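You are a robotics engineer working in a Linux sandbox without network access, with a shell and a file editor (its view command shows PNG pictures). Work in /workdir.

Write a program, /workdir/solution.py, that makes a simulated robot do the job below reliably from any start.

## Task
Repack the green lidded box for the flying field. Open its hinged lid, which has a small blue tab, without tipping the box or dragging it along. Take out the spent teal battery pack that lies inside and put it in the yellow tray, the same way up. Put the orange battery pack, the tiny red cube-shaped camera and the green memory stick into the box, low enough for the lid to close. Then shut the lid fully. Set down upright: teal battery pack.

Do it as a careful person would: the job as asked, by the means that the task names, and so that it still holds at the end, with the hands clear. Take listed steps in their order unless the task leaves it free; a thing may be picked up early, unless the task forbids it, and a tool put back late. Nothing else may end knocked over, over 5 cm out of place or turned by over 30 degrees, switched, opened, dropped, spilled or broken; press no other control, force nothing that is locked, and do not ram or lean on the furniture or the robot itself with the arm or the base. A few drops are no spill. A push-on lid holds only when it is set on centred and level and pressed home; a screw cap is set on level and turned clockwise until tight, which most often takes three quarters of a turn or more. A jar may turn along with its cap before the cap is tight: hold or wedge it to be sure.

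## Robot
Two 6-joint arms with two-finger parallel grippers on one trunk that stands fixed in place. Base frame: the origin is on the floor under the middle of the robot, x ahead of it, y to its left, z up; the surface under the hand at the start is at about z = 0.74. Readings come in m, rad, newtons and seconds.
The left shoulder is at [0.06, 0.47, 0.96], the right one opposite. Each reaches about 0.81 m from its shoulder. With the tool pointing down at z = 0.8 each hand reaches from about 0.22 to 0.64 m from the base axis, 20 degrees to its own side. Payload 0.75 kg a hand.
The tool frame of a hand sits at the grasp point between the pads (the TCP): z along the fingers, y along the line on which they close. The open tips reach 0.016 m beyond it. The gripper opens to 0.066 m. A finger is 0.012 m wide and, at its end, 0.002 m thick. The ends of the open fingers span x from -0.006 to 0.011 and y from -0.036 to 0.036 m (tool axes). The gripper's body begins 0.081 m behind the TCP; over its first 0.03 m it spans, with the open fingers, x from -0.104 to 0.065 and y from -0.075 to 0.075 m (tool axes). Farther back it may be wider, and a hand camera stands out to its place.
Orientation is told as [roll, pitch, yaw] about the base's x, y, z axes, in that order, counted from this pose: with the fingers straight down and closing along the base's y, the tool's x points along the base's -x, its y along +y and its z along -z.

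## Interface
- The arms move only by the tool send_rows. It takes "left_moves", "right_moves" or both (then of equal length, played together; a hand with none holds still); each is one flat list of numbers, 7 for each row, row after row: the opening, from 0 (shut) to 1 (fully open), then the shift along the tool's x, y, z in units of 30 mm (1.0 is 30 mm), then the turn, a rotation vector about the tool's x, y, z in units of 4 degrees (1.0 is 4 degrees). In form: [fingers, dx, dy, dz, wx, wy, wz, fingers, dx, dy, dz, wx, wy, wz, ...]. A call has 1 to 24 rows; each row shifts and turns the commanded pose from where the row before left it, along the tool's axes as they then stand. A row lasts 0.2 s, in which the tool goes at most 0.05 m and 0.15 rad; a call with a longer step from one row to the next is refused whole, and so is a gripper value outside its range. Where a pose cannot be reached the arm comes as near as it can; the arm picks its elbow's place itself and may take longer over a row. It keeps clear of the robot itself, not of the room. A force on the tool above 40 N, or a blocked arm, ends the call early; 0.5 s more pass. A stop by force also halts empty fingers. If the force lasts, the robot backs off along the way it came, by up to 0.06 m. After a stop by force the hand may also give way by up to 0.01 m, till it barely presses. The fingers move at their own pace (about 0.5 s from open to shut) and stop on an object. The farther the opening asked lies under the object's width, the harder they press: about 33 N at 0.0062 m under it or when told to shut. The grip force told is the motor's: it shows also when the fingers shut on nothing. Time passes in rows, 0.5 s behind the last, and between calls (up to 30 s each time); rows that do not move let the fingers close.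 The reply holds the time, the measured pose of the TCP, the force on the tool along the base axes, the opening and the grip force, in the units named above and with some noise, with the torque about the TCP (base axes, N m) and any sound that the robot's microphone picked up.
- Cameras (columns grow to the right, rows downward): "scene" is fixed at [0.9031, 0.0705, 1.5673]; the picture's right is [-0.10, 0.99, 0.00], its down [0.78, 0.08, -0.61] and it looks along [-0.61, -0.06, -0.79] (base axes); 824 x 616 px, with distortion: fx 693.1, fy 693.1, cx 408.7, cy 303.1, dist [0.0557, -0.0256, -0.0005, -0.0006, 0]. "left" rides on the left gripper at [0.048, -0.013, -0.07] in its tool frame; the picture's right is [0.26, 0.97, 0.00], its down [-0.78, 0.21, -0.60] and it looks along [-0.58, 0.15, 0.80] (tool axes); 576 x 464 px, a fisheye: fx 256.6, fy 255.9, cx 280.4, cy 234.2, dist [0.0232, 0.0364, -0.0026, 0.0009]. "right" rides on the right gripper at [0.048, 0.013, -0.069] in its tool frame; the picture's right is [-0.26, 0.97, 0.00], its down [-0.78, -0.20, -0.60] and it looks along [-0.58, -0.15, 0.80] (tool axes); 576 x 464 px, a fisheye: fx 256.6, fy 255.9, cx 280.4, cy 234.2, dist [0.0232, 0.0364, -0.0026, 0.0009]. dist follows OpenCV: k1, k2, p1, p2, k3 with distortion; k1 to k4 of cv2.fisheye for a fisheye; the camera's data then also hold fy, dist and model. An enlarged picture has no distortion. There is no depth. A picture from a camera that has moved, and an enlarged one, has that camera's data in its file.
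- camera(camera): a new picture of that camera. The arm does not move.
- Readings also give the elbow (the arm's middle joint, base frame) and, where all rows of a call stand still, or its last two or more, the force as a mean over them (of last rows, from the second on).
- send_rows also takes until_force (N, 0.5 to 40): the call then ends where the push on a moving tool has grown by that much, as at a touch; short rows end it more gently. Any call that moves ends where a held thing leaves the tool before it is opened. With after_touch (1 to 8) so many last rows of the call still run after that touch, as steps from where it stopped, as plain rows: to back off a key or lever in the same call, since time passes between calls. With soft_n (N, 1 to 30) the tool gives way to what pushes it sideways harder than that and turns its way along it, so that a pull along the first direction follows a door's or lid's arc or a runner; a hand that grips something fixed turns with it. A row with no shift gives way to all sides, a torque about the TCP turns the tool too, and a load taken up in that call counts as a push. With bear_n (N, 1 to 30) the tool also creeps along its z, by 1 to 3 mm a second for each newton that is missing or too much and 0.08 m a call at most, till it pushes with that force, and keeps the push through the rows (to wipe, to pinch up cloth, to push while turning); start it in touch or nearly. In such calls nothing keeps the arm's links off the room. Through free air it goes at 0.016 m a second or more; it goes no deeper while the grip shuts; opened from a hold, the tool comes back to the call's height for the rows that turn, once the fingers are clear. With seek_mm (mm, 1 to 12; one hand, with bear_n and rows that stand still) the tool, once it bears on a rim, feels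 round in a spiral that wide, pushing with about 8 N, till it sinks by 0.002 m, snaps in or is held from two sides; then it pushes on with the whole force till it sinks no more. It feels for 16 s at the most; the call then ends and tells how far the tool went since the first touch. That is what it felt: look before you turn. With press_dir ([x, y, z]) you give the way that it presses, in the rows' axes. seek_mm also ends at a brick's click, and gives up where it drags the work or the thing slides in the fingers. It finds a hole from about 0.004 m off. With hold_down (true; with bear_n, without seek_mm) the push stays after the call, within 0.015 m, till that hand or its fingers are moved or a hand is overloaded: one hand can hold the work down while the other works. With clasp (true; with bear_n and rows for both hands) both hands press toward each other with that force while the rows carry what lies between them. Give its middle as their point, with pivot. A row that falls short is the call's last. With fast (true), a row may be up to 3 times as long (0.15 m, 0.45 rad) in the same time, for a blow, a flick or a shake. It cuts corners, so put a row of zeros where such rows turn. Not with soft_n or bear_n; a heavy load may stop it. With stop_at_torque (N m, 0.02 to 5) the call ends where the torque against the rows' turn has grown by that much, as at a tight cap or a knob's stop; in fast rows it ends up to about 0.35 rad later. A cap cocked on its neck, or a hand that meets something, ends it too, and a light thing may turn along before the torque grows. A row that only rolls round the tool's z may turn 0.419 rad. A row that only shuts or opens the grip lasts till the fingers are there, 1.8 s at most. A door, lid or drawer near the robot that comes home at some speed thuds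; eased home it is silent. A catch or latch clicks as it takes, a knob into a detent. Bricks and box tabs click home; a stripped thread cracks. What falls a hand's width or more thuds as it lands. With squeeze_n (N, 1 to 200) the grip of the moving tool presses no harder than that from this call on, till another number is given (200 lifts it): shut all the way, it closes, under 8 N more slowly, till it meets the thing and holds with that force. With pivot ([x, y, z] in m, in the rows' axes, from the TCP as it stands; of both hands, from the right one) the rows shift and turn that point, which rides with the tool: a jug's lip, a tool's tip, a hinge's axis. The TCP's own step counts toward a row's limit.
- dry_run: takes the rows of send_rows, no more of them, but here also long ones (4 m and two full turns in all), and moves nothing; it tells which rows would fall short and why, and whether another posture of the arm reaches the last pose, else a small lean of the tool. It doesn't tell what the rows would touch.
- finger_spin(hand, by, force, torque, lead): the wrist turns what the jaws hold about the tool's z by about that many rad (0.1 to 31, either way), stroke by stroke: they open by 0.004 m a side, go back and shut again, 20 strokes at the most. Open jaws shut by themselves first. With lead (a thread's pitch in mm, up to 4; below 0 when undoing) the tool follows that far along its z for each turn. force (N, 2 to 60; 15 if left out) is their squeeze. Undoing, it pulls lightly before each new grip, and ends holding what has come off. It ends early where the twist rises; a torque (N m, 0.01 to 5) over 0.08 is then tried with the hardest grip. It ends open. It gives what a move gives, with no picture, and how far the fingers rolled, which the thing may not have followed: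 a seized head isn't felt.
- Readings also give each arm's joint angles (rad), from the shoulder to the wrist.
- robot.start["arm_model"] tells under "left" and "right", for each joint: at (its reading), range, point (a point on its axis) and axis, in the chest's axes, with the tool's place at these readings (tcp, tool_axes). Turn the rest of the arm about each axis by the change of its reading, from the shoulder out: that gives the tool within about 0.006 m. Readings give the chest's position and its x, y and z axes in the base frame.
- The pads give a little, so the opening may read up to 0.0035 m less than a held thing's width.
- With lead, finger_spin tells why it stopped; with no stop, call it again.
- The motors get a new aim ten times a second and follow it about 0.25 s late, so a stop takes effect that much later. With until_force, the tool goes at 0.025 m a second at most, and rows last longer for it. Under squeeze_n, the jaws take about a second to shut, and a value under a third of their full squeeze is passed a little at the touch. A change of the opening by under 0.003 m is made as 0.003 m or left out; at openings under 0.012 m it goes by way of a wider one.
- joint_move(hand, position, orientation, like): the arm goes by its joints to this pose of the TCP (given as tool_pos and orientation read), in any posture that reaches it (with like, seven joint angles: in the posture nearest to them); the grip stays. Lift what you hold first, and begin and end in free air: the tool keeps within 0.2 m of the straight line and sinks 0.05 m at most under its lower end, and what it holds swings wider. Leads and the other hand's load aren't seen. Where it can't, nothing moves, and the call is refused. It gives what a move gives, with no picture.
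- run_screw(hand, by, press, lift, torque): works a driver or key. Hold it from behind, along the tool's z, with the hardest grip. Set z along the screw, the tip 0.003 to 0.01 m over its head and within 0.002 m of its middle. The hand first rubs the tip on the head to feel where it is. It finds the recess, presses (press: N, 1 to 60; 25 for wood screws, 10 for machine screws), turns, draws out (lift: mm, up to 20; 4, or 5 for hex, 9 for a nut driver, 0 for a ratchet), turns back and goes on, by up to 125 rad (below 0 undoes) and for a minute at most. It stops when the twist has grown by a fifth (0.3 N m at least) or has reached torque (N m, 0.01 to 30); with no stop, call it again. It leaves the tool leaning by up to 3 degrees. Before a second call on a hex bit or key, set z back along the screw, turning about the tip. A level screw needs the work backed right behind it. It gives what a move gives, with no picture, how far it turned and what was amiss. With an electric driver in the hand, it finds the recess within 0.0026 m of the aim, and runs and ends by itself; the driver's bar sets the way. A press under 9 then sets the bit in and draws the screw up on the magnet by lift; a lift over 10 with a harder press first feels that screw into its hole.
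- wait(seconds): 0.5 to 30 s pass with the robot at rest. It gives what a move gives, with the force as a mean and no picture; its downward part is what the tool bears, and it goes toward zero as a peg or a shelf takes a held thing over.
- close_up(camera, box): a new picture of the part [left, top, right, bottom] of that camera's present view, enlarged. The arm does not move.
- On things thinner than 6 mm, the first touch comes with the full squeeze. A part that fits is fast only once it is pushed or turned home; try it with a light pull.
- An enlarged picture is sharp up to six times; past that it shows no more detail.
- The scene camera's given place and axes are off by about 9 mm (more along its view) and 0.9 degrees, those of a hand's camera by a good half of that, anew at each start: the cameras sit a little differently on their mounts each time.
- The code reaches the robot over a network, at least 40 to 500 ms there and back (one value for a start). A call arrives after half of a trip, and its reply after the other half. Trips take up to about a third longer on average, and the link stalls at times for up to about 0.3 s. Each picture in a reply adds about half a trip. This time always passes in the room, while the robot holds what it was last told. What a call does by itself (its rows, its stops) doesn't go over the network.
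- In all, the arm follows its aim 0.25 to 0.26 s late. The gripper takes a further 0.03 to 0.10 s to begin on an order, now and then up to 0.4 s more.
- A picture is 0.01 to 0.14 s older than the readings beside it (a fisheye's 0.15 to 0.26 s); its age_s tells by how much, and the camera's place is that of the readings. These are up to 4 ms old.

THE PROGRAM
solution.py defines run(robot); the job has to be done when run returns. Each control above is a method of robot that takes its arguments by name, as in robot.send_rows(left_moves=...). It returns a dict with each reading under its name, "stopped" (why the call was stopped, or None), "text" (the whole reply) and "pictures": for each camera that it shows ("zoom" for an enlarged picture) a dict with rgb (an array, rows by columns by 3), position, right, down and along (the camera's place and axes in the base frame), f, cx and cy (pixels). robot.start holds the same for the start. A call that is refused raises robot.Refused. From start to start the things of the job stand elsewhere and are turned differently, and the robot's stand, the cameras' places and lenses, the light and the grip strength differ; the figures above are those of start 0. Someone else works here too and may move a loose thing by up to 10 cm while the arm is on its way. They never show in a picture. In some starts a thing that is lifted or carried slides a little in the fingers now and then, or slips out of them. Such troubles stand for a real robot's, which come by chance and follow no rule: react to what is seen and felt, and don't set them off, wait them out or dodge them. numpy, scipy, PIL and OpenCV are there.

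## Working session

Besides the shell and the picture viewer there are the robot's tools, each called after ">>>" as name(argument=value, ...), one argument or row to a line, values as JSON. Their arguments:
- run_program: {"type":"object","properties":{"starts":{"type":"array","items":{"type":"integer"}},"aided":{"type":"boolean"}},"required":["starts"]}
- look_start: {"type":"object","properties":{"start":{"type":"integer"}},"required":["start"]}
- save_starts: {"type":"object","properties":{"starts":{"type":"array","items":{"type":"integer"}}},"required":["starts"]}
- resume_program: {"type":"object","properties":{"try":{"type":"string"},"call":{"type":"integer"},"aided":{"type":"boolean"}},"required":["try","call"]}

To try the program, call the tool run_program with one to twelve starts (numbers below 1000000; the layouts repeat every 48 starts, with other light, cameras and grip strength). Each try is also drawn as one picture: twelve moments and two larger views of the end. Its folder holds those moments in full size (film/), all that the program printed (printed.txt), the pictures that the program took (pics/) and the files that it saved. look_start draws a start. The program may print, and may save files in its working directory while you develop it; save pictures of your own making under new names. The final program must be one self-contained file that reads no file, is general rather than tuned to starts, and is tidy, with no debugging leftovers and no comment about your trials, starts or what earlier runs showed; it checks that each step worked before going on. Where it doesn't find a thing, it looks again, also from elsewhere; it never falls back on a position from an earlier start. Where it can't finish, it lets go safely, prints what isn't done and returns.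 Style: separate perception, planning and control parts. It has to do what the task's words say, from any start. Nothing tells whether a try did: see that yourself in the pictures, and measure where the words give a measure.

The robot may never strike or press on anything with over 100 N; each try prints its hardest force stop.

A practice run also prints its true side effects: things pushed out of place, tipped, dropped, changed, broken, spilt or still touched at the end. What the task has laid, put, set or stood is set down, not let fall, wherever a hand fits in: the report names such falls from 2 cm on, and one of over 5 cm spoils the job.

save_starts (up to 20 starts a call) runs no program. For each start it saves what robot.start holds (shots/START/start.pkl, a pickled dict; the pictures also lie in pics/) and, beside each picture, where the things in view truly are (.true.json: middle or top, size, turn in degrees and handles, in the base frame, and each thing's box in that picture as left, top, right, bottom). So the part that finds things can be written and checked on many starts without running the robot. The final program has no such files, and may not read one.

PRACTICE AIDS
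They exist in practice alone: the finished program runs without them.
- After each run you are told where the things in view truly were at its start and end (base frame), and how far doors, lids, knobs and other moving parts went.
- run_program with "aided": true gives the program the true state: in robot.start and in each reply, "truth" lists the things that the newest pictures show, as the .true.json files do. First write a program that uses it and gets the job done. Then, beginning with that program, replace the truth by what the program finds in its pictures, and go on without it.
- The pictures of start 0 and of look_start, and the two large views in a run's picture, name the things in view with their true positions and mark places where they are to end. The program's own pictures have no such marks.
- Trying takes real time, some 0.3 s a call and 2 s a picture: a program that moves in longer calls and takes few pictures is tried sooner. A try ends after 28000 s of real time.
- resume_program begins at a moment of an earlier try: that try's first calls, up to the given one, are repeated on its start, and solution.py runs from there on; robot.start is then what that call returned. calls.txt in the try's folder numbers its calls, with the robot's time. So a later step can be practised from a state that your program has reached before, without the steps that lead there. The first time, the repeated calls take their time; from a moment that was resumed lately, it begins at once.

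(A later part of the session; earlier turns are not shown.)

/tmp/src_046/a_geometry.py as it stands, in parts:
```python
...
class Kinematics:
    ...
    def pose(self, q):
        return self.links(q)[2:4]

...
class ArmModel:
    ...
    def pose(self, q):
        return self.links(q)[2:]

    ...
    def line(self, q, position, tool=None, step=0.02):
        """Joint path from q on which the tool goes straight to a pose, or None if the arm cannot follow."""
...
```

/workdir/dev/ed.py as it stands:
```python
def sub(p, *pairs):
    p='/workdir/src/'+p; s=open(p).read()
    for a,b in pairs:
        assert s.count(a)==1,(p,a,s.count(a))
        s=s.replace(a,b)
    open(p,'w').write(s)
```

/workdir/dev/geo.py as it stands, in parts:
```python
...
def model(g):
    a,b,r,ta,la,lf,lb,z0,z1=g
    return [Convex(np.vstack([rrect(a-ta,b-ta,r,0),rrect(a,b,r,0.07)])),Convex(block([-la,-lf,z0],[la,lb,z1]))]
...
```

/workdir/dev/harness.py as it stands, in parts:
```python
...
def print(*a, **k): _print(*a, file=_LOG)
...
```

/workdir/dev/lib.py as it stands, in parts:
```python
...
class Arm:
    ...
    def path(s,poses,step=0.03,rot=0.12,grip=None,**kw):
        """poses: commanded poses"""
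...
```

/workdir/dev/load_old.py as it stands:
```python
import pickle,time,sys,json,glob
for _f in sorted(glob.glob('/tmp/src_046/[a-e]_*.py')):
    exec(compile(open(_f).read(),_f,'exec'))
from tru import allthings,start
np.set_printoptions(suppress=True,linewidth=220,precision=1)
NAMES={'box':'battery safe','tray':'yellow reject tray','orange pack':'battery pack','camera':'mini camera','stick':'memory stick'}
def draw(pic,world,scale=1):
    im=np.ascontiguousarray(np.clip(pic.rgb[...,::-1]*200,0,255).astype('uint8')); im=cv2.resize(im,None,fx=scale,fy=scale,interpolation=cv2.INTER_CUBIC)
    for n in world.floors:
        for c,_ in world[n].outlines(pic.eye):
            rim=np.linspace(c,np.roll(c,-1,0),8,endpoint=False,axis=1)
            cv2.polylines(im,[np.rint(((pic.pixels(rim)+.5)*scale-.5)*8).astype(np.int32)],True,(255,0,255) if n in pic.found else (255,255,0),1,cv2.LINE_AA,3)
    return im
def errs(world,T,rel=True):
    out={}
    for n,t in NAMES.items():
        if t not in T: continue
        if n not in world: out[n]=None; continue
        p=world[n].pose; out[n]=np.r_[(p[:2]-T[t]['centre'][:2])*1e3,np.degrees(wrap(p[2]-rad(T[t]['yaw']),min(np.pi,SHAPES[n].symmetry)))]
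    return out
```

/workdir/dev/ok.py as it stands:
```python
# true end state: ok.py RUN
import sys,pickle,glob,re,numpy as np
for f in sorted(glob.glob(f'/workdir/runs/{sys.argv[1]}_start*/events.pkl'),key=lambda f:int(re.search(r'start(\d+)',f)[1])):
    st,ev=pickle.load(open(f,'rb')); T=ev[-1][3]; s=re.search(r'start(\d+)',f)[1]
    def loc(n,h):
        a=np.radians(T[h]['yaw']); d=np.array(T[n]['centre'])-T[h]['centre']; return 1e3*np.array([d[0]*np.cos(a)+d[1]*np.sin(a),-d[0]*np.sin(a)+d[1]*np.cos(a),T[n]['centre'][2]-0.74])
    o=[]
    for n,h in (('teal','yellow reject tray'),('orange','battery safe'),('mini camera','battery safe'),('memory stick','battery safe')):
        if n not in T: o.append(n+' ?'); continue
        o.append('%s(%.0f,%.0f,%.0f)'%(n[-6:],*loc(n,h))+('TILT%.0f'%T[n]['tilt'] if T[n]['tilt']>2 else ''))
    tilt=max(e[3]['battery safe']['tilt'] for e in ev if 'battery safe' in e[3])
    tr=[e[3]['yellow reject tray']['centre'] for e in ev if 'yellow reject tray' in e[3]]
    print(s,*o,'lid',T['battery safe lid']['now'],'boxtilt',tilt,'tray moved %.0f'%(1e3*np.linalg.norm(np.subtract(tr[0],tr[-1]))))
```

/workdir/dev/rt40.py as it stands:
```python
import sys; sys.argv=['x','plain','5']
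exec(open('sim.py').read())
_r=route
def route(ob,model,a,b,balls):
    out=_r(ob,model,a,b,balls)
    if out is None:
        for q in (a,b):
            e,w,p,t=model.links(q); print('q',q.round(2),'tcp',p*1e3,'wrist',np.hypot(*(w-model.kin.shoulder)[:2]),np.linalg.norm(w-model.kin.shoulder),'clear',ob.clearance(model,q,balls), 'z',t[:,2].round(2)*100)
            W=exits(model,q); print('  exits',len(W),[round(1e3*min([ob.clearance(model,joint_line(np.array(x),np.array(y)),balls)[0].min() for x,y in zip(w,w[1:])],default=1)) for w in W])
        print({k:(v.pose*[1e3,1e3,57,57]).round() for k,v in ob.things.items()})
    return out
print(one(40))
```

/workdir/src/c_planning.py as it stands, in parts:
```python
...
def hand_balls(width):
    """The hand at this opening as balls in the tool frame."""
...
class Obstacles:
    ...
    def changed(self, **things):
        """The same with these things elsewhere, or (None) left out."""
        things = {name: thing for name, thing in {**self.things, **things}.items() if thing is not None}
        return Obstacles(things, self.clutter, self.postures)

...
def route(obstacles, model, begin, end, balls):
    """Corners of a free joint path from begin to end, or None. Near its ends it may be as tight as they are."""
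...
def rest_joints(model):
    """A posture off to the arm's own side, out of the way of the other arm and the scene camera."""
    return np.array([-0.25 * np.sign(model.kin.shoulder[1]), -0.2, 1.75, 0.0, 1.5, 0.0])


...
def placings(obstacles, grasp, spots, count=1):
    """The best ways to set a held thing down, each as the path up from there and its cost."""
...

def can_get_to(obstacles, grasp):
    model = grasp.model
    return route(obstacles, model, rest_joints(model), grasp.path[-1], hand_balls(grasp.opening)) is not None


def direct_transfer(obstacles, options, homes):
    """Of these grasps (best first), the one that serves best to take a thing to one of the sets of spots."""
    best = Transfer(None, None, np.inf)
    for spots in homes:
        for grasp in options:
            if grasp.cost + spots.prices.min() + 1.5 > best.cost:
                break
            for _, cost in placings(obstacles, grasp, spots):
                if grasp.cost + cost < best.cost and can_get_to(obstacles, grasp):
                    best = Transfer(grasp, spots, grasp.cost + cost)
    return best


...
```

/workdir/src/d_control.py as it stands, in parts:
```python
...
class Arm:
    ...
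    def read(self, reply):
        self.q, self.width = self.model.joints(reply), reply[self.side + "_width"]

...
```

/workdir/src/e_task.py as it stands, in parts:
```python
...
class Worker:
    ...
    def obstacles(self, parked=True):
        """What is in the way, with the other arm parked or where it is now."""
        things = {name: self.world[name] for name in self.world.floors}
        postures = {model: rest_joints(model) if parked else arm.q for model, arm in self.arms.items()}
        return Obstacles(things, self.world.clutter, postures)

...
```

```bash
cd /workdir/dev && export OMP_NUM_THREADS=1 && python sim_old.py slip 2 43; sed -i "s/sys.argv=\['x','plain','5'\]/_s=int(sys.argv[3]); sys.argv=sys.argv[:3]/; s/print(one(40))/print(one(_s))/" rt40.py; python - <<'EOF'
s=open('rt40.py').read()
s=s.replace("        print({k:","        q2=model.line(a,model.pose(a)[0]-0.04*model.pose(a)[1][:,2]); print('after backing off:',q2 is not None and _r(ob,model,q2[-1],b,balls) is not None)\n        print({k:")
open('rt40.py','w').write(s)
EOF
python rt40.py slip 2 43 | tail -7 | cut -c1-330; awk '{print $NF}' /tmp/sim_r48b_*.txt | sort -n | tail -3
```

```text
slip 2 43 catch0.0 tea:R0.0/0.1 ora:R1.8/5.1 cam:R5.5/7.8 SLIP(353,87,157) cam:R10.6/13.0 sti:R5.8/5.8 9s
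q [ 1.2  0.8  1.1 -0.1  1.4  2.3] tcp [240.5   1.6 820.3] wrist 0.543495452056137 0.5463836935669454 clear (array([0.]), array([1.])) z [ -1. -20. -98.]
  exits 44 [1000, -13, -6, -13, -6, -13, 2, -13, 3, -13, 1, -11, 2, -5, -3, -43, -45, -45, -45, -44, -45, -45, -5, -5, -5, -5, -5, -5, -5, -5, -16, -16, -16, -16, -16, -16, -13, -13, -13, -13, -13, -13, -13, -13]
q [ 0.9  0.7  1.3 -0.   1.4  2.4] tcp [ 366.1 -109.6  854.3] wrist 0.512275282867981 0.5201393831521796 clear (array([0.]), array([1.])) z [ -9. -18. -98.]
  exits 45 [1000, 25, 40, 40, 39, 40, 38, 40, 38, 38, 38, 38, 38, 38, 38, 37, 24, 37, 37, 37, 37, 37, 24, 24, 24, 24, 24, 24, 24, 24, -11, -11, -11, -11, -11, -11, -11, 24, 24, 24, 24, 24, 24, 24, 24]
after backing off: False
{'tray': array([ 271., -294.,  -52.,    0.]), 'orange pack': array([ 480., -111.,   77.,    0.]), 'box': array([419., -96.,   3., 105.]), 'camera': array([ 421., -132.,  122.,    0.]), 'teal pack': array([ 271., -294.,  -52.,    0.])}
('catch0.0 tea:R0.0/0.1 ora:R1.8/5.1 cam:R5.5/7.8 SLIP(353,87,157) cam:R10.6/13.0 sti:R5.8/5.8!route1', True)
71s
74s
77s
```

```bash
cd /workdir/dev && python - <<'EOF'
from ed import sub
sub('c_planning.py',('''def can_get_to(obstacles, grasp):
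    model = grasp.model
    return route(obstacles, model, rest_joints(model), grasp.path[-1], hand_balls(grasp.opening)) is not None
''','''def has_routes(obstacles, grasp, end):
    """Whether the arm finds a way to a grasp, and from there with the thing to the joint vector `end`."""
    model, above, others = grasp.model, grasp.path[-1], obstacles.changed(**{grasp.name: None})
    return (route(obstacles, model, rest_joints(model), above, hand_balls(grasp.opening)) is not None and
            route(others, model, above, end, grasp.balls) is not None)
'''),
('''            for _, cost in placings(obstacles, grasp, spots):
                if grasp.cost + cost < best.cost and can_get_to(obstacles, grasp):
''','''            for path, cost in placings(obstacles, grasp, spots):
                if grasp.cost + cost < best.cost and has_routes(obstacles, grasp, path[-1]):
'''))
EOF
export OMP_NUM_THREADS=1; python sim.py slip 2 43 & python sim.py plain 5 0 2 40; wait; cd .. && ./mk.sh dev
```

```text
slip 2 43 catch0.0 tea:R0.0/0.1 ora:R1.8/5.1 cam:R5.5/7.8 SLIP(353,87,157) cam:R10.6/13.0 sti:R7.8/7.8 16s
plain 5 0 cam:L0.6/10.7S catch0.0 tea:R5.0/5.3 ora:L3.2/14.1 cam:R1.1/8.1 sti:L4.9/15.8 87s
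plain 5 2 catch0.0 tea:R4.0/4.5 ora:R5.1/10.8 cam:L0.0/8.4 sti:R5.8/9.5 60s
plain 5 40 catch0.0 tea:R0.0/0.0 ora:R5.5/8.5 cam:R2.6/4.8 sti:L1.2/6.4S sti:R4.8/5.0 15s
2379 solution.py
```

>>> run_program(
  starts=[123,124,125,126,127,128,129,130,131,132,133,134],
  aided=true,
)

```text
start 123: the program ran to its end; ended at 582 s after 243 calls; force stops 0; side effects: none; picture: runs/048_start123/film.png
truly, at the start (base frame, m): battery safe lid middle [0.547, -0.001, 0.813], turned to -0.0 degrees (shut 0.0, open 115.0); yellow reject tray middle [0.459, -0.235, 0.75], turned 3.0 degrees; battery pack middle [0.366, 0.046, 0.759], turned -95.0 degrees; battery safe middle [0.547, 0.0, 0.775], turned 0.0 degrees; mini camera middle [0.232, 0.226, 0.749], turned 170.0 degrees; memory stick middle [0.271, 0.078, 0.744], turned -170.0 degrees; capacitor middle [0.279, 0.332, 0.751], turned 45.0 degrees; paper cup middle [0.401, 0.395, 0.786], turned 133.0 degrees; capacitor middle [0.337, 0.453, 0.751], turned 96.0 degrees
truly, at the end (base frame, m): battery safe lid middle [0.544, 0.003, 0.813], turned to -0.0 degrees (shut 0.0, open 115.0); battery pack middle [0.461, -0.231, 0.766], turned -14.0 degrees; yellow reject tray middle [0.46, -0.234, 0.75], turned 3.0 degrees; battery pack middle [0.567, 0.017, 0.763], turned -148.0 degrees; battery safe middle [0.544, 0.004, 0.775], turned 3.0 degrees; mini camera middle [0.514, -0.035, 0.753], turned -101.0 degrees; memory stick middle [0.494, 0.017, 0.748], turned -156.0 degrees; paper cup middle [0.401, 0.395, 0.786], turned 133.0 degrees; half-built quadcopter middle [0.563, 0.484, 0.758], turned 63.0 degrees
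truly, parts that move: battery safe lid turns from 0 (shut) to 115 (open) degrees: -0 at the start, -0 to 103.5 on the way, -0 at the end

start 124: the program ran to its end; ended at 583 s after 272 calls; force stops 0; side effects: none; picture: runs/048_start124/film.png
truly, at the start (base frame, m): battery safe lid middle [0.593, -0.101, 0.813], turned to -0.0 degrees (shut 0.0, open 115.0); yellow reject tray middle [0.528, -0.304, 0.75], turned 152.0 degrees; battery pack middle [0.3, -0.068, 0.759], turned -165.0 degrees; battery safe middle [0.593, -0.1, 0.775], turned 0.0 degrees; mini camera middle [0.284, 0.098, 0.749], turned -72.0 degrees; memory stick middle [0.301, 0.014, 0.744], turned 158.0 degrees; capacitor middle [0.229, 0.232, 0.751], turned 45.0 degrees; paper cup middle [0.351, 0.295, 0.786], turned 133.0 degrees
truly, at the end (base frame, m): battery safe lid middle [0.593, -0.099, 0.813], turned to -0.0 degrees (shut 0.0, open 115.0); battery pack middle [0.529, -0.304, 0.766], turned -29.0 degrees; yellow reject tray middle [0.529, -0.304, 0.75], turned 152.0 degrees; battery safe middle [0.593, -0.098, 0.775], turned 3.0 degrees; mini camera middle [0.554, -0.118, 0.753], turned 94.0 degrees; memory stick middle [0.53, -0.058, 0.748], turned 92.0 degrees; paper cup middle [0.351, 0.295, 0.786], turned 133.0 degrees; half-built quadcopter middle [0.513, 0.384, 0.758], turned 63.0 degrees; speed controller middle [0.394, 0.518, 0.743], turned 31.0 degrees; capacitor middle [0.229, 0.232, 0.751], turned 45.0 degrees; power lead middle [0.29, 0.562, 0.744], turned -82.0 degrees; power lead middle [0.534, 0.6, 0.744], turned -26.0 degrees
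truly, parts that move: battery safe lid turns from 0 (shut) to 115 (open) degrees: -0 at the start, -0 to 105.7 on the way, -0 at the end

start 125: the program ran to its end; ended at 563 s after 293 calls; force stops 0; side effects: none; picture: runs/048_start125/film.png
truly, at the start (base frame, m): battery safe lid middle [0.51, -0.051, 0.813], turned to -0.0 degrees (shut 0.0, open 115.0); yellow reject tray middle [0.452, -0.21, 0.75], turned -162.0 degrees; battery pack middle [0.336, -0.084, 0.759], turned -107.0 degrees; battery safe middle [0.51, -0.05, 0.775], turned 0.0 degrees; mini camera middle [0.413, 0.092, 0.749], turned -81.0 degrees; memory stick middle [0.328, 0.034, 0.744], turned -167.0 degrees; capacitor middle [0.329, 0.232, 0.751], turned 45.0 degrees; paper cup middle [0.451, 0.295, 0.786], turned 133.0 degrees
truly, at the end (base frame, m): battery safe lid middle [0.509, -0.046, 0.813], turned to -0.0 degrees (shut 0.0, open 115.0); battery pack middle [0.454, -0.213, 0.766], turned -2.0 degrees; yellow reject tray middle [0.454, -0.209, 0.75], turned -161.0 degrees; battery safe middle [0.509, -0.045, 0.775], turned 3.0 degrees; mini camera middle [0.448, -0.065, 0.753], turned 43.0 degrees; memory stick middle [0.487, -0.015, 0.748], turned -132.0 degrees; paper cup middle [0.451, 0.295, 0.786], turned 133.0 degrees; capacitor middle [0.387, 0.353, 0.751], turned 96.0 degrees; capacitor middle [0.329, 0.232, 0.751], turned 45.0 degrees; power lead middle [0.39, 0.562, 0.744], turned -82.0 degrees; speed controller middle [0.494, 0.518, 0.743], turned 31.0 degrees; half-built quadcopter middle [0.613, 0.384, 0.758], turned 63.0 degrees
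truly, parts that move: battery safe lid turns from 0 (shut) to 115 (open) degrees: -0 at the start, -0 to 104.7 on the way, -0 at the end

start 126: the program ran to its end; ended at 569 s after 257 calls; force stops 0; side effects: none; picture: runs/048_start126/film.png
truly, at the start (base frame, m): battery safe lid middle [0.51, 0.045, 0.813], turned to -0.0 degrees (shut 0.0, open 115.0); yellow reject tray middle [0.446, -0.205, 0.75], turned -84.0 degrees; battery pack middle [0.325, 0.024, 0.759], turned 179.0 degrees; battery safe middle [0.51, 0.046, 0.775], turned 0.0 degrees; mini camera middle [0.288, 0.272, 0.749], turned 44.0 degrees; memory stick middle [0.318, 0.194, 0.744], turned 83.0 degrees; capacitor middle [0.329, 0.282, 0.751], turned 45.0 degrees; paper cup middle [0.451, 0.345, 0.786], turned 133.0 degrees
truly, at the end (base frame, m): battery safe lid middle [0.507, 0.049, 0.813], turned to -0.0 degrees (shut 0.0, open 115.0); battery pack middle [0.447, -0.206, 0.766], turned -84.0 degrees; yellow reject tray middle [0.447, -0.204, 0.75], turned -84.0 degrees; battery pack middle [0.536, 0.032, 0.763], turned 167.0 degrees; battery safe middle [0.507, 0.049, 0.775], turned 2.0 degrees; mini camera middle [0.46, 0.067, 0.753], turned -88.0 degrees; memory stick middle [0.47, 0.007, 0.748], turned -28.0 degrees; paper cup middle [0.451, 0.345, 0.786], turned 133.0 degrees; capacitor middle [0.387, 0.403, 0.751], turned 96.0 degrees; capacitor middle [0.329, 0.282, 0.751], turned 45.0 degrees; half-built quadcopter middle [0.613, 0.434, 0.758], turned 63.0 degrees
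truly, parts that move: battery safe lid turns from 0 (shut) to 115 (open) degrees: -0 at the start, -0 to 104.9 on the way, -0 at the end

start 127: the program ran to its end; ended at 471 s after 249 calls; force stops 1, the hardest at 40 N; side effects: none; picture: runs/048_start127/film.png
truly, at the start (base frame, m): battery safe lid middle [0.548, -0.101, 0.813], turned to -0.0 degrees (shut 0.0, open 115.0); yellow reject tray middle [0.317, -0.295, 0.75], turned -132.0 degrees; battery pack middle [0.294, -0.045, 0.759], turned -78.0 degrees; battery safe middle [0.548, -0.1, 0.775], turned 0.0 degrees; mini camera middle [0.393, -0.05, 0.749], turned 134.0 degrees; memory stick middle [0.376, -0.156, 0.744], turned 76.0 degrees; capacitor middle [0.387, 0.353, 0.751], turned 96.0 degrees; paper cup middle [0.451, 0.295, 0.786], turned 133.0 degrees; power lead middle [0.39, 0.562, 0.744], turned -82.0 degrees; speed controller middle [0.494, 0.518, 0.743], turned 31.0 degrees; half-built quadcopter middle [0.613, 0.384, 0.758], turned 63.0 degrees; capacitor middle [0.329, 0.232, 0.751], turned 45.0 degrees; power lead middle [0.634, 0.6, 0.744], turned -26.0 degrees
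truly, at the end (base frame, m): battery safe lid middle [0.543, -0.095, 0.813], turned to -0.0 degrees (shut 0.0, open 115.0); battery pack middle [0.319, -0.291, 0.766], turned -102.0 degrees; yellow reject tray middle [0.317, -0.295, 0.75], turned -132.0 degrees; battery pack middle [0.604, -0.074, 0.763], turned -147.0 degrees; battery safe middle [0.543, -0.094, 0.775], turned 3.0 degrees; mini camera middle [0.511, -0.111, 0.753], turned 94.0 degrees; memory stick middle [0.516, -0.055, 0.748], turned 63.0 degrees; paper cup middle [0.451, 0.295, 0.786], turned 133.0 degrees; capacitor middle [0.387, 0.353, 0.751], turned 96.0 degrees; capacitor middle [0.329, 0.232, 0.751], turned 45.0 degrees; power lead middle [0.39, 0.562, 0.744], turned -82.0 degrees; speed controller middle [0.494, 0.518, 0.743], turned 31.0 degrees; half-built quadcopter middle [0.613, 0.384, 0.758], turned 63.0 degrees
truly, parts that move: battery safe lid turns from 0 (shut) to 115 (open) degrees: -0 at the start, -0 to 106 on the way, -0 at the end

start 128: the program ran to its end; ended at 506 s after 227 calls; force stops 0; side effects: none; picture: runs/048_start128/film.png
truly, at the start (base frame, m): battery safe lid middle [0.51, -0.098, 0.813], turned to -0.0 degrees (shut 0.0, open 115.0); yellow reject tray middle [0.472, -0.278, 0.75], turned 16.0 degrees; battery pack middle [0.341, -0.259, 0.759], turned 26.0 degrees; battery safe middle [0.51, -0.097, 0.775], turned 0.0 degrees; mini camera middle [0.327, 0.077, 0.749], turned 72.0 degrees; memory stick middle [0.412, 0.063, 0.744], turned 33.0 degrees; capacitor middle [0.329, 0.282, 0.751], turned 45.0 degrees
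truly, at the end (base frame, m): battery safe lid middle [0.51, -0.096, 0.813], turned to -0.0 degrees (shut 0.0, open 115.0); battery pack middle [0.475, -0.277, 0.766], turned 1.0 degrees; yellow reject tray middle [0.473, -0.278, 0.75], turned 16.0 degrees; battery safe middle [0.51, -0.095, 0.775], turned 4.0 degrees; memory stick middle [0.532, -0.129, 0.748], turned -11.0 degrees; paper cup middle [0.451, 0.345, 0.786], turned 133.0 degrees; capacitor middle [0.387, 0.403, 0.751], turned 96.0 degrees; capacitor middle [0.329, 0.282, 0.751], turned 45.0 degrees; half-built quadcopter middle [0.613, 0.434, 0.758], turned 63.0 degrees
truly, parts that move: battery safe lid turns from 0 (shut) to 115 (open) degrees: -0 at the start, -0 to 104.9 on the way, -0 at the end

start 129: the program ran to its end; ended at 528 s after 268 calls; force stops 0; side effects: none; picture: runs/048_start129/film.png
truly, at the start (base frame, m): battery safe lid middle [0.46, -0.036, 0.813], turned to -0.0 degrees (shut 0.0, open 115.0); yellow reject tray middle [0.44, -0.188, 0.75], turned 173.0 degrees; battery pack middle [0.249, -0.057, 0.759], turned 4.0 degrees; battery safe middle [0.46, -0.035, 0.775], turned 0.0 degrees; mini camera middle [0.361, 0.102, 0.749], turned -48.0 degrees; memory stick middle [0.258, 0.062, 0.744], turned 110.0 degrees; capacitor middle [0.279, 0.332, 0.751], turned 45.0 degrees
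truly, at the end (base frame, m): battery safe lid middle [0.457, -0.029, 0.813], turned to -0.0 degrees (shut 0.0, open 115.0); battery pack middle [0.439, -0.187, 0.766], turned -7.0 degrees; yellow reject tray middle [0.441, -0.188, 0.75], turned 173.0 degrees; battery pack middle [0.516, -0.008, 0.763], turned -102.0 degrees; battery safe middle [0.457, -0.029, 0.775], turned 3.0 degrees; mini camera middle [0.466, 0.003, 0.753], turned -46.0 degrees; memory stick middle [0.396, -0.009, 0.748], turned 91.0 degrees; paper cup middle [0.401, 0.395, 0.786], turned 133.0 degrees; capacitor middle [0.279, 0.332, 0.751], turned 45.0 degrees; half-built quadcopter middle [0.563, 0.484, 0.758], turned 63.0 degrees
truly, parts that move: battery safe lid turns from 0 (shut) to 115 (open) degrees: -0 at the start, -0 to 105.3 on the way, -0 at the end

start 130: the program ran to its end; ended at 482 s after 241 calls; force stops 0; side effects: none; picture: runs/048_start130/film.png
truly, at the start (base frame, m): battery safe lid middle [0.466, -0.051, 0.813], turned to -0.0 degrees (shut 0.0, open 115.0); yellow reject tray middle [0.393, -0.279, 0.75], turned -98.0 degrees; battery pack middle [0.29, -0.105, 0.759], turned 81.0 degrees; battery safe middle [0.466, -0.05, 0.775], turned 0.0 degrees; mini camera middle [0.335, 0.058, 0.749], turned 92.0 degrees; memory stick middle [0.288, -0.035, 0.744], turned -9.0 degrees; capacitor middle [0.329, 0.282, 0.751], turned 45.0 degrees; paper cup middle [0.451, 0.345, 0.786], turned 133.0 degrees
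truly, at the end (base frame, m): battery safe lid middle [0.461, -0.039, 0.813], turned to -0.0 degrees (shut 0.0, open 115.0); battery pack middle [0.396, -0.277, 0.766], turned -98.0 degrees; yellow reject tray middle [0.393, -0.279, 0.75], turned -98.0 degrees; battery pack middle [0.519, -0.019, 0.763], turned 31.0 degrees; battery safe middle [0.461, -0.038, 0.775], turned 2.0 degrees; mini camera middle [0.45, 0.003, 0.753], turned 103.0 degrees; memory stick middle [0.396, -0.059, 0.748], turned 2.0 degrees; paper cup middle [0.451, 0.345, 0.786], turned 133.0 degrees; capacitor middle [0.329, 0.282, 0.751], turned 45.0 degrees; speed controller middle [0.494, 0.568, 0.743], turned 31.0 degrees; power lead middle [0.389, 0.612, 0.744], turned -82.0 degrees; half-built quadcopter middle [0.613, 0.434, 0.758], turned 63.0 degrees
truly, parts that move: battery safe lid turns from 0 (shut) to 115 (open) degrees: -0 at the start, -0 to 105.7 on the way, -0 at the end

start 131: the program ran to its end; ended at 543 s after 249 calls; force stops 0; side effects: none; picture: runs/048_start131/film.png
truly, at the start (base frame, m): battery safe lid middle [0.517, -0.001, 0.813], turned to -0.0 degrees (shut 0.0, open 115.0); yellow reject tray middle [0.366, -0.186, 0.75], turned -174.0 degrees; battery pack middle [0.246, -0.094, 0.759], turned -177.0 degrees; battery safe middle [0.517, 0.0, 0.775], turned 0.0 degrees; mini camera middle [0.314, 0.112, 0.749], turned -102.0 degrees; memory stick middle [0.278, 0.17, 0.744], turned 149.0 degrees; capacitor middle [0.279, 0.332, 0.751], turned 45.0 degrees; paper cup middle [0.401, 0.395, 0.786], turned 133.0 degrees
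truly, at the end (base frame, m): battery safe lid middle [0.511, 0.007, 0.813], turned to -0.0 degrees (shut 0.0, open 115.0); battery pack middle [0.368, -0.187, 0.766], turned 170.0 degrees; yellow reject tray middle [0.366, -0.186, 0.75], turned -174.0 degrees; battery pack middle [0.54, 0.028, 0.763], turned 32.0 degrees; battery safe middle [0.511, 0.008, 0.775], turned 2.0 degrees; mini camera middle [0.497, -0.031, 0.753], turned 82.0 degrees; memory stick middle [0.446, 0.006, 0.748], turned -177.0 degrees; paper cup middle [0.401, 0.395, 0.786], turned 133.0 degrees; capacitor middle [0.337, 0.453, 0.751], turned 96.0 degrees; capacitor middle [0.279, 0.332, 0.751], turned 45.0 degrees; half-built quadcopter middle [0.563, 0.484, 0.758], turned 63.0 degrees
truly, parts that move: battery safe lid turns from 0 (shut) to 115 (open) degrees: -0 at the start, -0 to 105.5 on the way, -0 at the end

start 132: the program ran to its end; ended at 534 s after 267 calls; force stops 0; side effects: none; picture: runs/048_start132/film.png
truly, at the start (base frame, m): battery safe lid middle [0.46, 0.077, 0.813], turned to -0.0 degrees (shut 0.0, open 115.0); yellow reject tray middle [0.383, -0.206, 0.75], turned 34.0 degrees; battery pack middle [0.281, -0.046, 0.759], turned -64.0 degrees; battery safe middle [0.46, 0.078, 0.775], turned 0.0 degrees; mini camera middle [0.231, 0.265, 0.749], turned -41.0 degrees; memory stick middle [0.246, 0.135, 0.744], turned -78.0 degrees; capacitor middle [0.279, 0.282, 0.751], turned 45.0 degrees; paper cup middle [0.401, 0.345, 0.786], turned 133.0 degrees; capacitor middle [0.337, 0.403, 0.751], turned 96.0 degrees
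truly, at the end (base frame, m): battery safe lid middle [0.456, 0.082, 0.813], turned to -0.0 degrees (shut 0.0, open 115.0); battery pack middle [0.385, -0.203, 0.766], turned 5.0 degrees; yellow reject tray middle [0.386, -0.204, 0.75], turned 33.0 degrees; battery pack middle [0.519, 0.071, 0.763], turned -25.0 degrees; battery safe middle [0.455, 0.082, 0.775], turned 4.0 degrees; mini camera middle [0.449, 0.102, 0.753], turned -81.0 degrees; memory stick middle [0.389, 0.059, 0.748], turned -177.0 degrees; paper cup middle [0.401, 0.345, 0.786], turned 133.0 degrees; capacitor middle [0.337, 0.403, 0.751], turned 96.0 degrees; capacitor middle [0.279, 0.282, 0.751], turned 45.0 degrees; half-built quadcopter middle [0.563, 0.434, 0.758], turned 63.0 degrees; power lead middle [0.34, 0.612, 0.744], turned -82.0 degrees
truly, parts that move: battery safe lid turns from 0 (shut) to 115 (open) degrees: -0 at the start, -0 to 105.2 on the way, -0 at the end

start 133: the program ran to its end; ended at 492 s after 225 calls; force stops 0; side effects: none; picture: runs/048_start133/film.png
truly, at the start (base frame, m): battery safe lid middle [0.603, -0.051, 0.813], turned to -0.0 degrees (shut 0.0, open 115.0); yellow reject tray middle [0.311, -0.261, 0.75], turned 120.0 degrees; battery pack middle [0.36, -0.105, 0.759], turned -96.0 degrees; battery safe middle [0.603, -0.05, 0.775], turned 0.0 degrees; mini camera middle [0.293, 0.152, 0.749], turned 145.0 degrees; memory stick middle [0.337, 0.064, 0.744], turned -154.0 degrees; capacitor middle [0.279, 0.282, 0.751], turned 45.0 degrees; paper cup middle [0.401, 0.345, 0.786], turned 133.0 degrees
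truly, at the end (base frame, m): battery safe lid middle [0.599, -0.047, 0.813], turned to -0.0 degrees (shut 0.0, open 115.0); battery pack middle [0.314, -0.261, 0.766], turned -75.0 degrees; yellow reject tray middle [0.312, -0.261, 0.75], turned 120.0 degrees; battery pack middle [0.612, -0.028, 0.763], turned -146.0 degrees; battery safe middle [0.599, -0.046, 0.775], turned 4.0 degrees; paper cup middle [0.401, 0.345, 0.786], turned 133.0 degrees; capacitor middle [0.279, 0.282, 0.751], turned 45.0 degrees; half-built quadcopter middle [0.563, 0.434, 0.758], turned 63.0 degrees
truly, parts that move: battery safe lid turns from 0 (shut) to 115 (open) degrees: -0 at the start, -0 to 106.7 on the way, -0 at the end

start 134: the program ran to its end; ended at 531 s after 274 calls; force stops 0; side effects: none; picture: runs/048_start134/film.png
truly, at the start (base frame, m): battery safe lid middle [0.46, -0.063, 0.813], turned to -0.0 degrees (shut 0.0, open 115.0); yellow reject tray middle [0.32, -0.22, 0.75], turned 84.0 degrees; battery pack middle [0.276, -0.081, 0.759], turned 163.0 degrees; battery safe middle [0.46, -0.062, 0.775], turned 0.0 degrees; mini camera middle [0.359, 0.19, 0.749], turned -127.0 degrees; memory stick middle [0.24, -0.011, 0.744], turned 13.0 degrees; capacitor middle [0.279, 0.332, 0.751], turned 45.0 degrees
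truly, at the end (base frame, m): battery safe lid middle [0.457, -0.06, 0.813], turned to -0.0 degrees (shut 0.0, open 115.0); battery pack middle [0.321, -0.222, 0.766], turned -66.0 degrees; yellow reject tray middle [0.32, -0.22, 0.75], turned 83.0 degrees; battery safe middle [0.457, -0.06, 0.775], turned 2.0 degrees; mini camera middle [0.441, -0.076, 0.753], turned -86.0 degrees; memory stick middle [0.392, -0.063, 0.748], turned 2.0 degrees; paper cup middle [0.401, 0.395, 0.786], turned 133.0 degrees; capacitor middle [0.279, 0.332, 0.751], turned 45.0 degrees; half-built quadcopter middle [0.563, 0.484, 0.758], turned 63.0 degrees
truly, parts that move: battery safe lid turns from 0 (shut) to 115 (open) degrees: -0 at the start, -0 to 105.6 on the way, -0 at the end
```

```bash
cd /workdir && cp -r src /tmp/src_048 && export OMP_NUM_THREADS=1 && python dev/fs.py 048 | sed 's/ real [0-9]* sim [0-9.]*//; s/lid58:[LR][0-9.]* lid105:[LR][0-9.]* //' && python dev/ok.py 048 | grep -c "teal([-0-9,]*,26) orange([-0-9,]*,23) camera([-0-9,]*,13)  stick([-0-9,]*,\(8\|46\)) lid -0.0"; python dev/ok.py 048 | grep TILT; grep -H "recover" runs/048*/log.txt | cut -c1-120
```

```text
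123 catch tea:R5.5/5.8 ora:R2.3/10.2 cam:L2.9/15.6 sti:R4.4/12.8 lid58:L0.8 lid0:L2.7 {232 click} OK calls 243 box [-3.  5.  0.] y3 t0 lid -0.0
124 catch tea:R2.0/2.0 ora:R1.4/8.2 cam:R3.8/7.8 <157 the camera does not lie as planned> cam:L0.1/6.3S cam:R0.1/5.7 sti:R0.8/3.9 lid58:L2.8 lid0:R4.7 {262 click} OK calls 272 box [0. 3. 0.] y3 t0 lid -0.0
125 catch tea:R1.3/1.5 ora:R2.4/6.7 cam:L1.6/6.6S cam:R0.1/4.5 <187 the camera does not lie as planned> cam:R0.6/4.5 <202 the fingers missed the camera> cam:R0.0/4.7 sti:R1.0/2.6 lid58:L0.9 lid0:L3.6 {284 click} OK calls 293 box [-1.  6.  0.] y3 t0 lid -0.0
126 catch tea:L1.6/3.0S tea:R0.0/0.0 ora:L1.0/6.1 cam:L0.8/6.0 sti:L1.4/2.3 lid58:L0.5 lid0:L1.4 {246 click} OK calls 257 box [-3.  2.  0.] y2 t0 lid -0.0
127 catch tea:R0.6/1.2 ora:R1.0/4.9 cam:R1.3/4.9 sti:R0.3/1.5 {186 stopped in row 1 (right hand): the force on the tool passed } <188 the fingers missed the stick> sti:R0.3/1.9 lid58:L1.6 lid0:R3.5 {239 click} OK calls 249 box [-5.  6.  0.] y3 t0 lid -0.0
128 catch tea:R0.2/0.5 ora:R1.9/5.8 cam:R2.3/5.1 sti:R3.1/4.4 lid58:L1.6 lid0:R2.7 {220 click} OK calls 227 box [0. 3. 0.] y4 t0 lid -0.0
129 cam:L0.3/8.5S catch tea:R0.6/0.6 ora:R0.6/5.7 cam:R0.2/3.1 <187 the camera does not lie as planned> cam:R2.0/4.5 sti:R2.5/2.5 lid58:L0.8 lid0:L1.8 {259 click} OK calls 268 box [-3.  6.  0.] y3 t0 lid -0.0
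130 catch tea:R0.5/0.6 ora:R1.2/5.5 cam:R3.0/6.1 sti:R0.0/0.3 lid58:L0.8 lid0:L2.3 {232 click} OK calls 241 box [-5. 10.  0.] y2 t0 lid -0.0
131 catch tea:R4.1/4.7 ora:R1.0/8.4 cam:L1.7/9.5 sti:L0.0/8.3 lid58:L0.5 lid0:L1.9 {238 click} OK calls 249 box [-6.  7.  0.] y2 t0 lid -0.0
132 catch tea:L0.1/2.0S tea:R0.2/0.2 <119 the teal pack does not lie as planned> tea:R2.2/2.8 ora:L0.6/3.0 cam:L0.7/2.6 sti:L2.2/3.1 lid58:L0.8 lid0:L1.0 {256 click} OK calls 267 box [-5.  4.  0.] y4 t0 lid -0.0
133 catch tea:R5.0/5.4 ora:R1.2/11.3 cam:R2.8/13.0 sti:R2.6/11.7 lid58:L1.9 lid0:L13.6 {214 click} OK calls 225 box [-4.  5.  0.] y4 t0 lid -0.0
134 catch tea:R0.3/0.7 ora:R2.0/6.0 cam:L0.0/6.1S <157 the camera does not lie as planned> cam:L0.2/6.4S cam:R0.5/3.6 sti:R0.0/0.4 lid58:L0.8 lid0:L3.1 {265 click} OK calls 274 box [-3.  2.  0.] y2 t0 lid -0.0
11
125 teal(1,4,26) orange(57,17,23) camera(-62,-17,13)TILT90  stick(-20,31,8) lid -0.0 boxtilt 1 tray moved 2
```

```bash
cd /workdir && cat mk.sh && wc -l src/*.py && diff -r src /tmp/src_048 && echo same && ./mk.sh final && wc -l solution.py && grep -n "trace\|_tb" solution.py; awk 'length>120' solution.py | wc -l; python -m pyflakes solution.py 2>&1 | head
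```

```text
#!/bin/bash
# mk.sh dev [override.py] | final
cd /workdir
if [ "$1" = final ]; then cat src/[a-e]_*.py | grep -v '^ *trace(' > solution.py; else cat src/[a-e]_*.py $2 dev/harness.py > solution.py; fi
python -m py_compile solution.py && wc -l solution.py
   216 src/a_geometry.py
   739 src/b_perception.py
   660 src/c_planning.py
   146 src/d_control.py
   555 src/e_task.py
  2316 total
same
2302 solution.py
2302 solution.py
0
python3.13: No module named pyflakes
```

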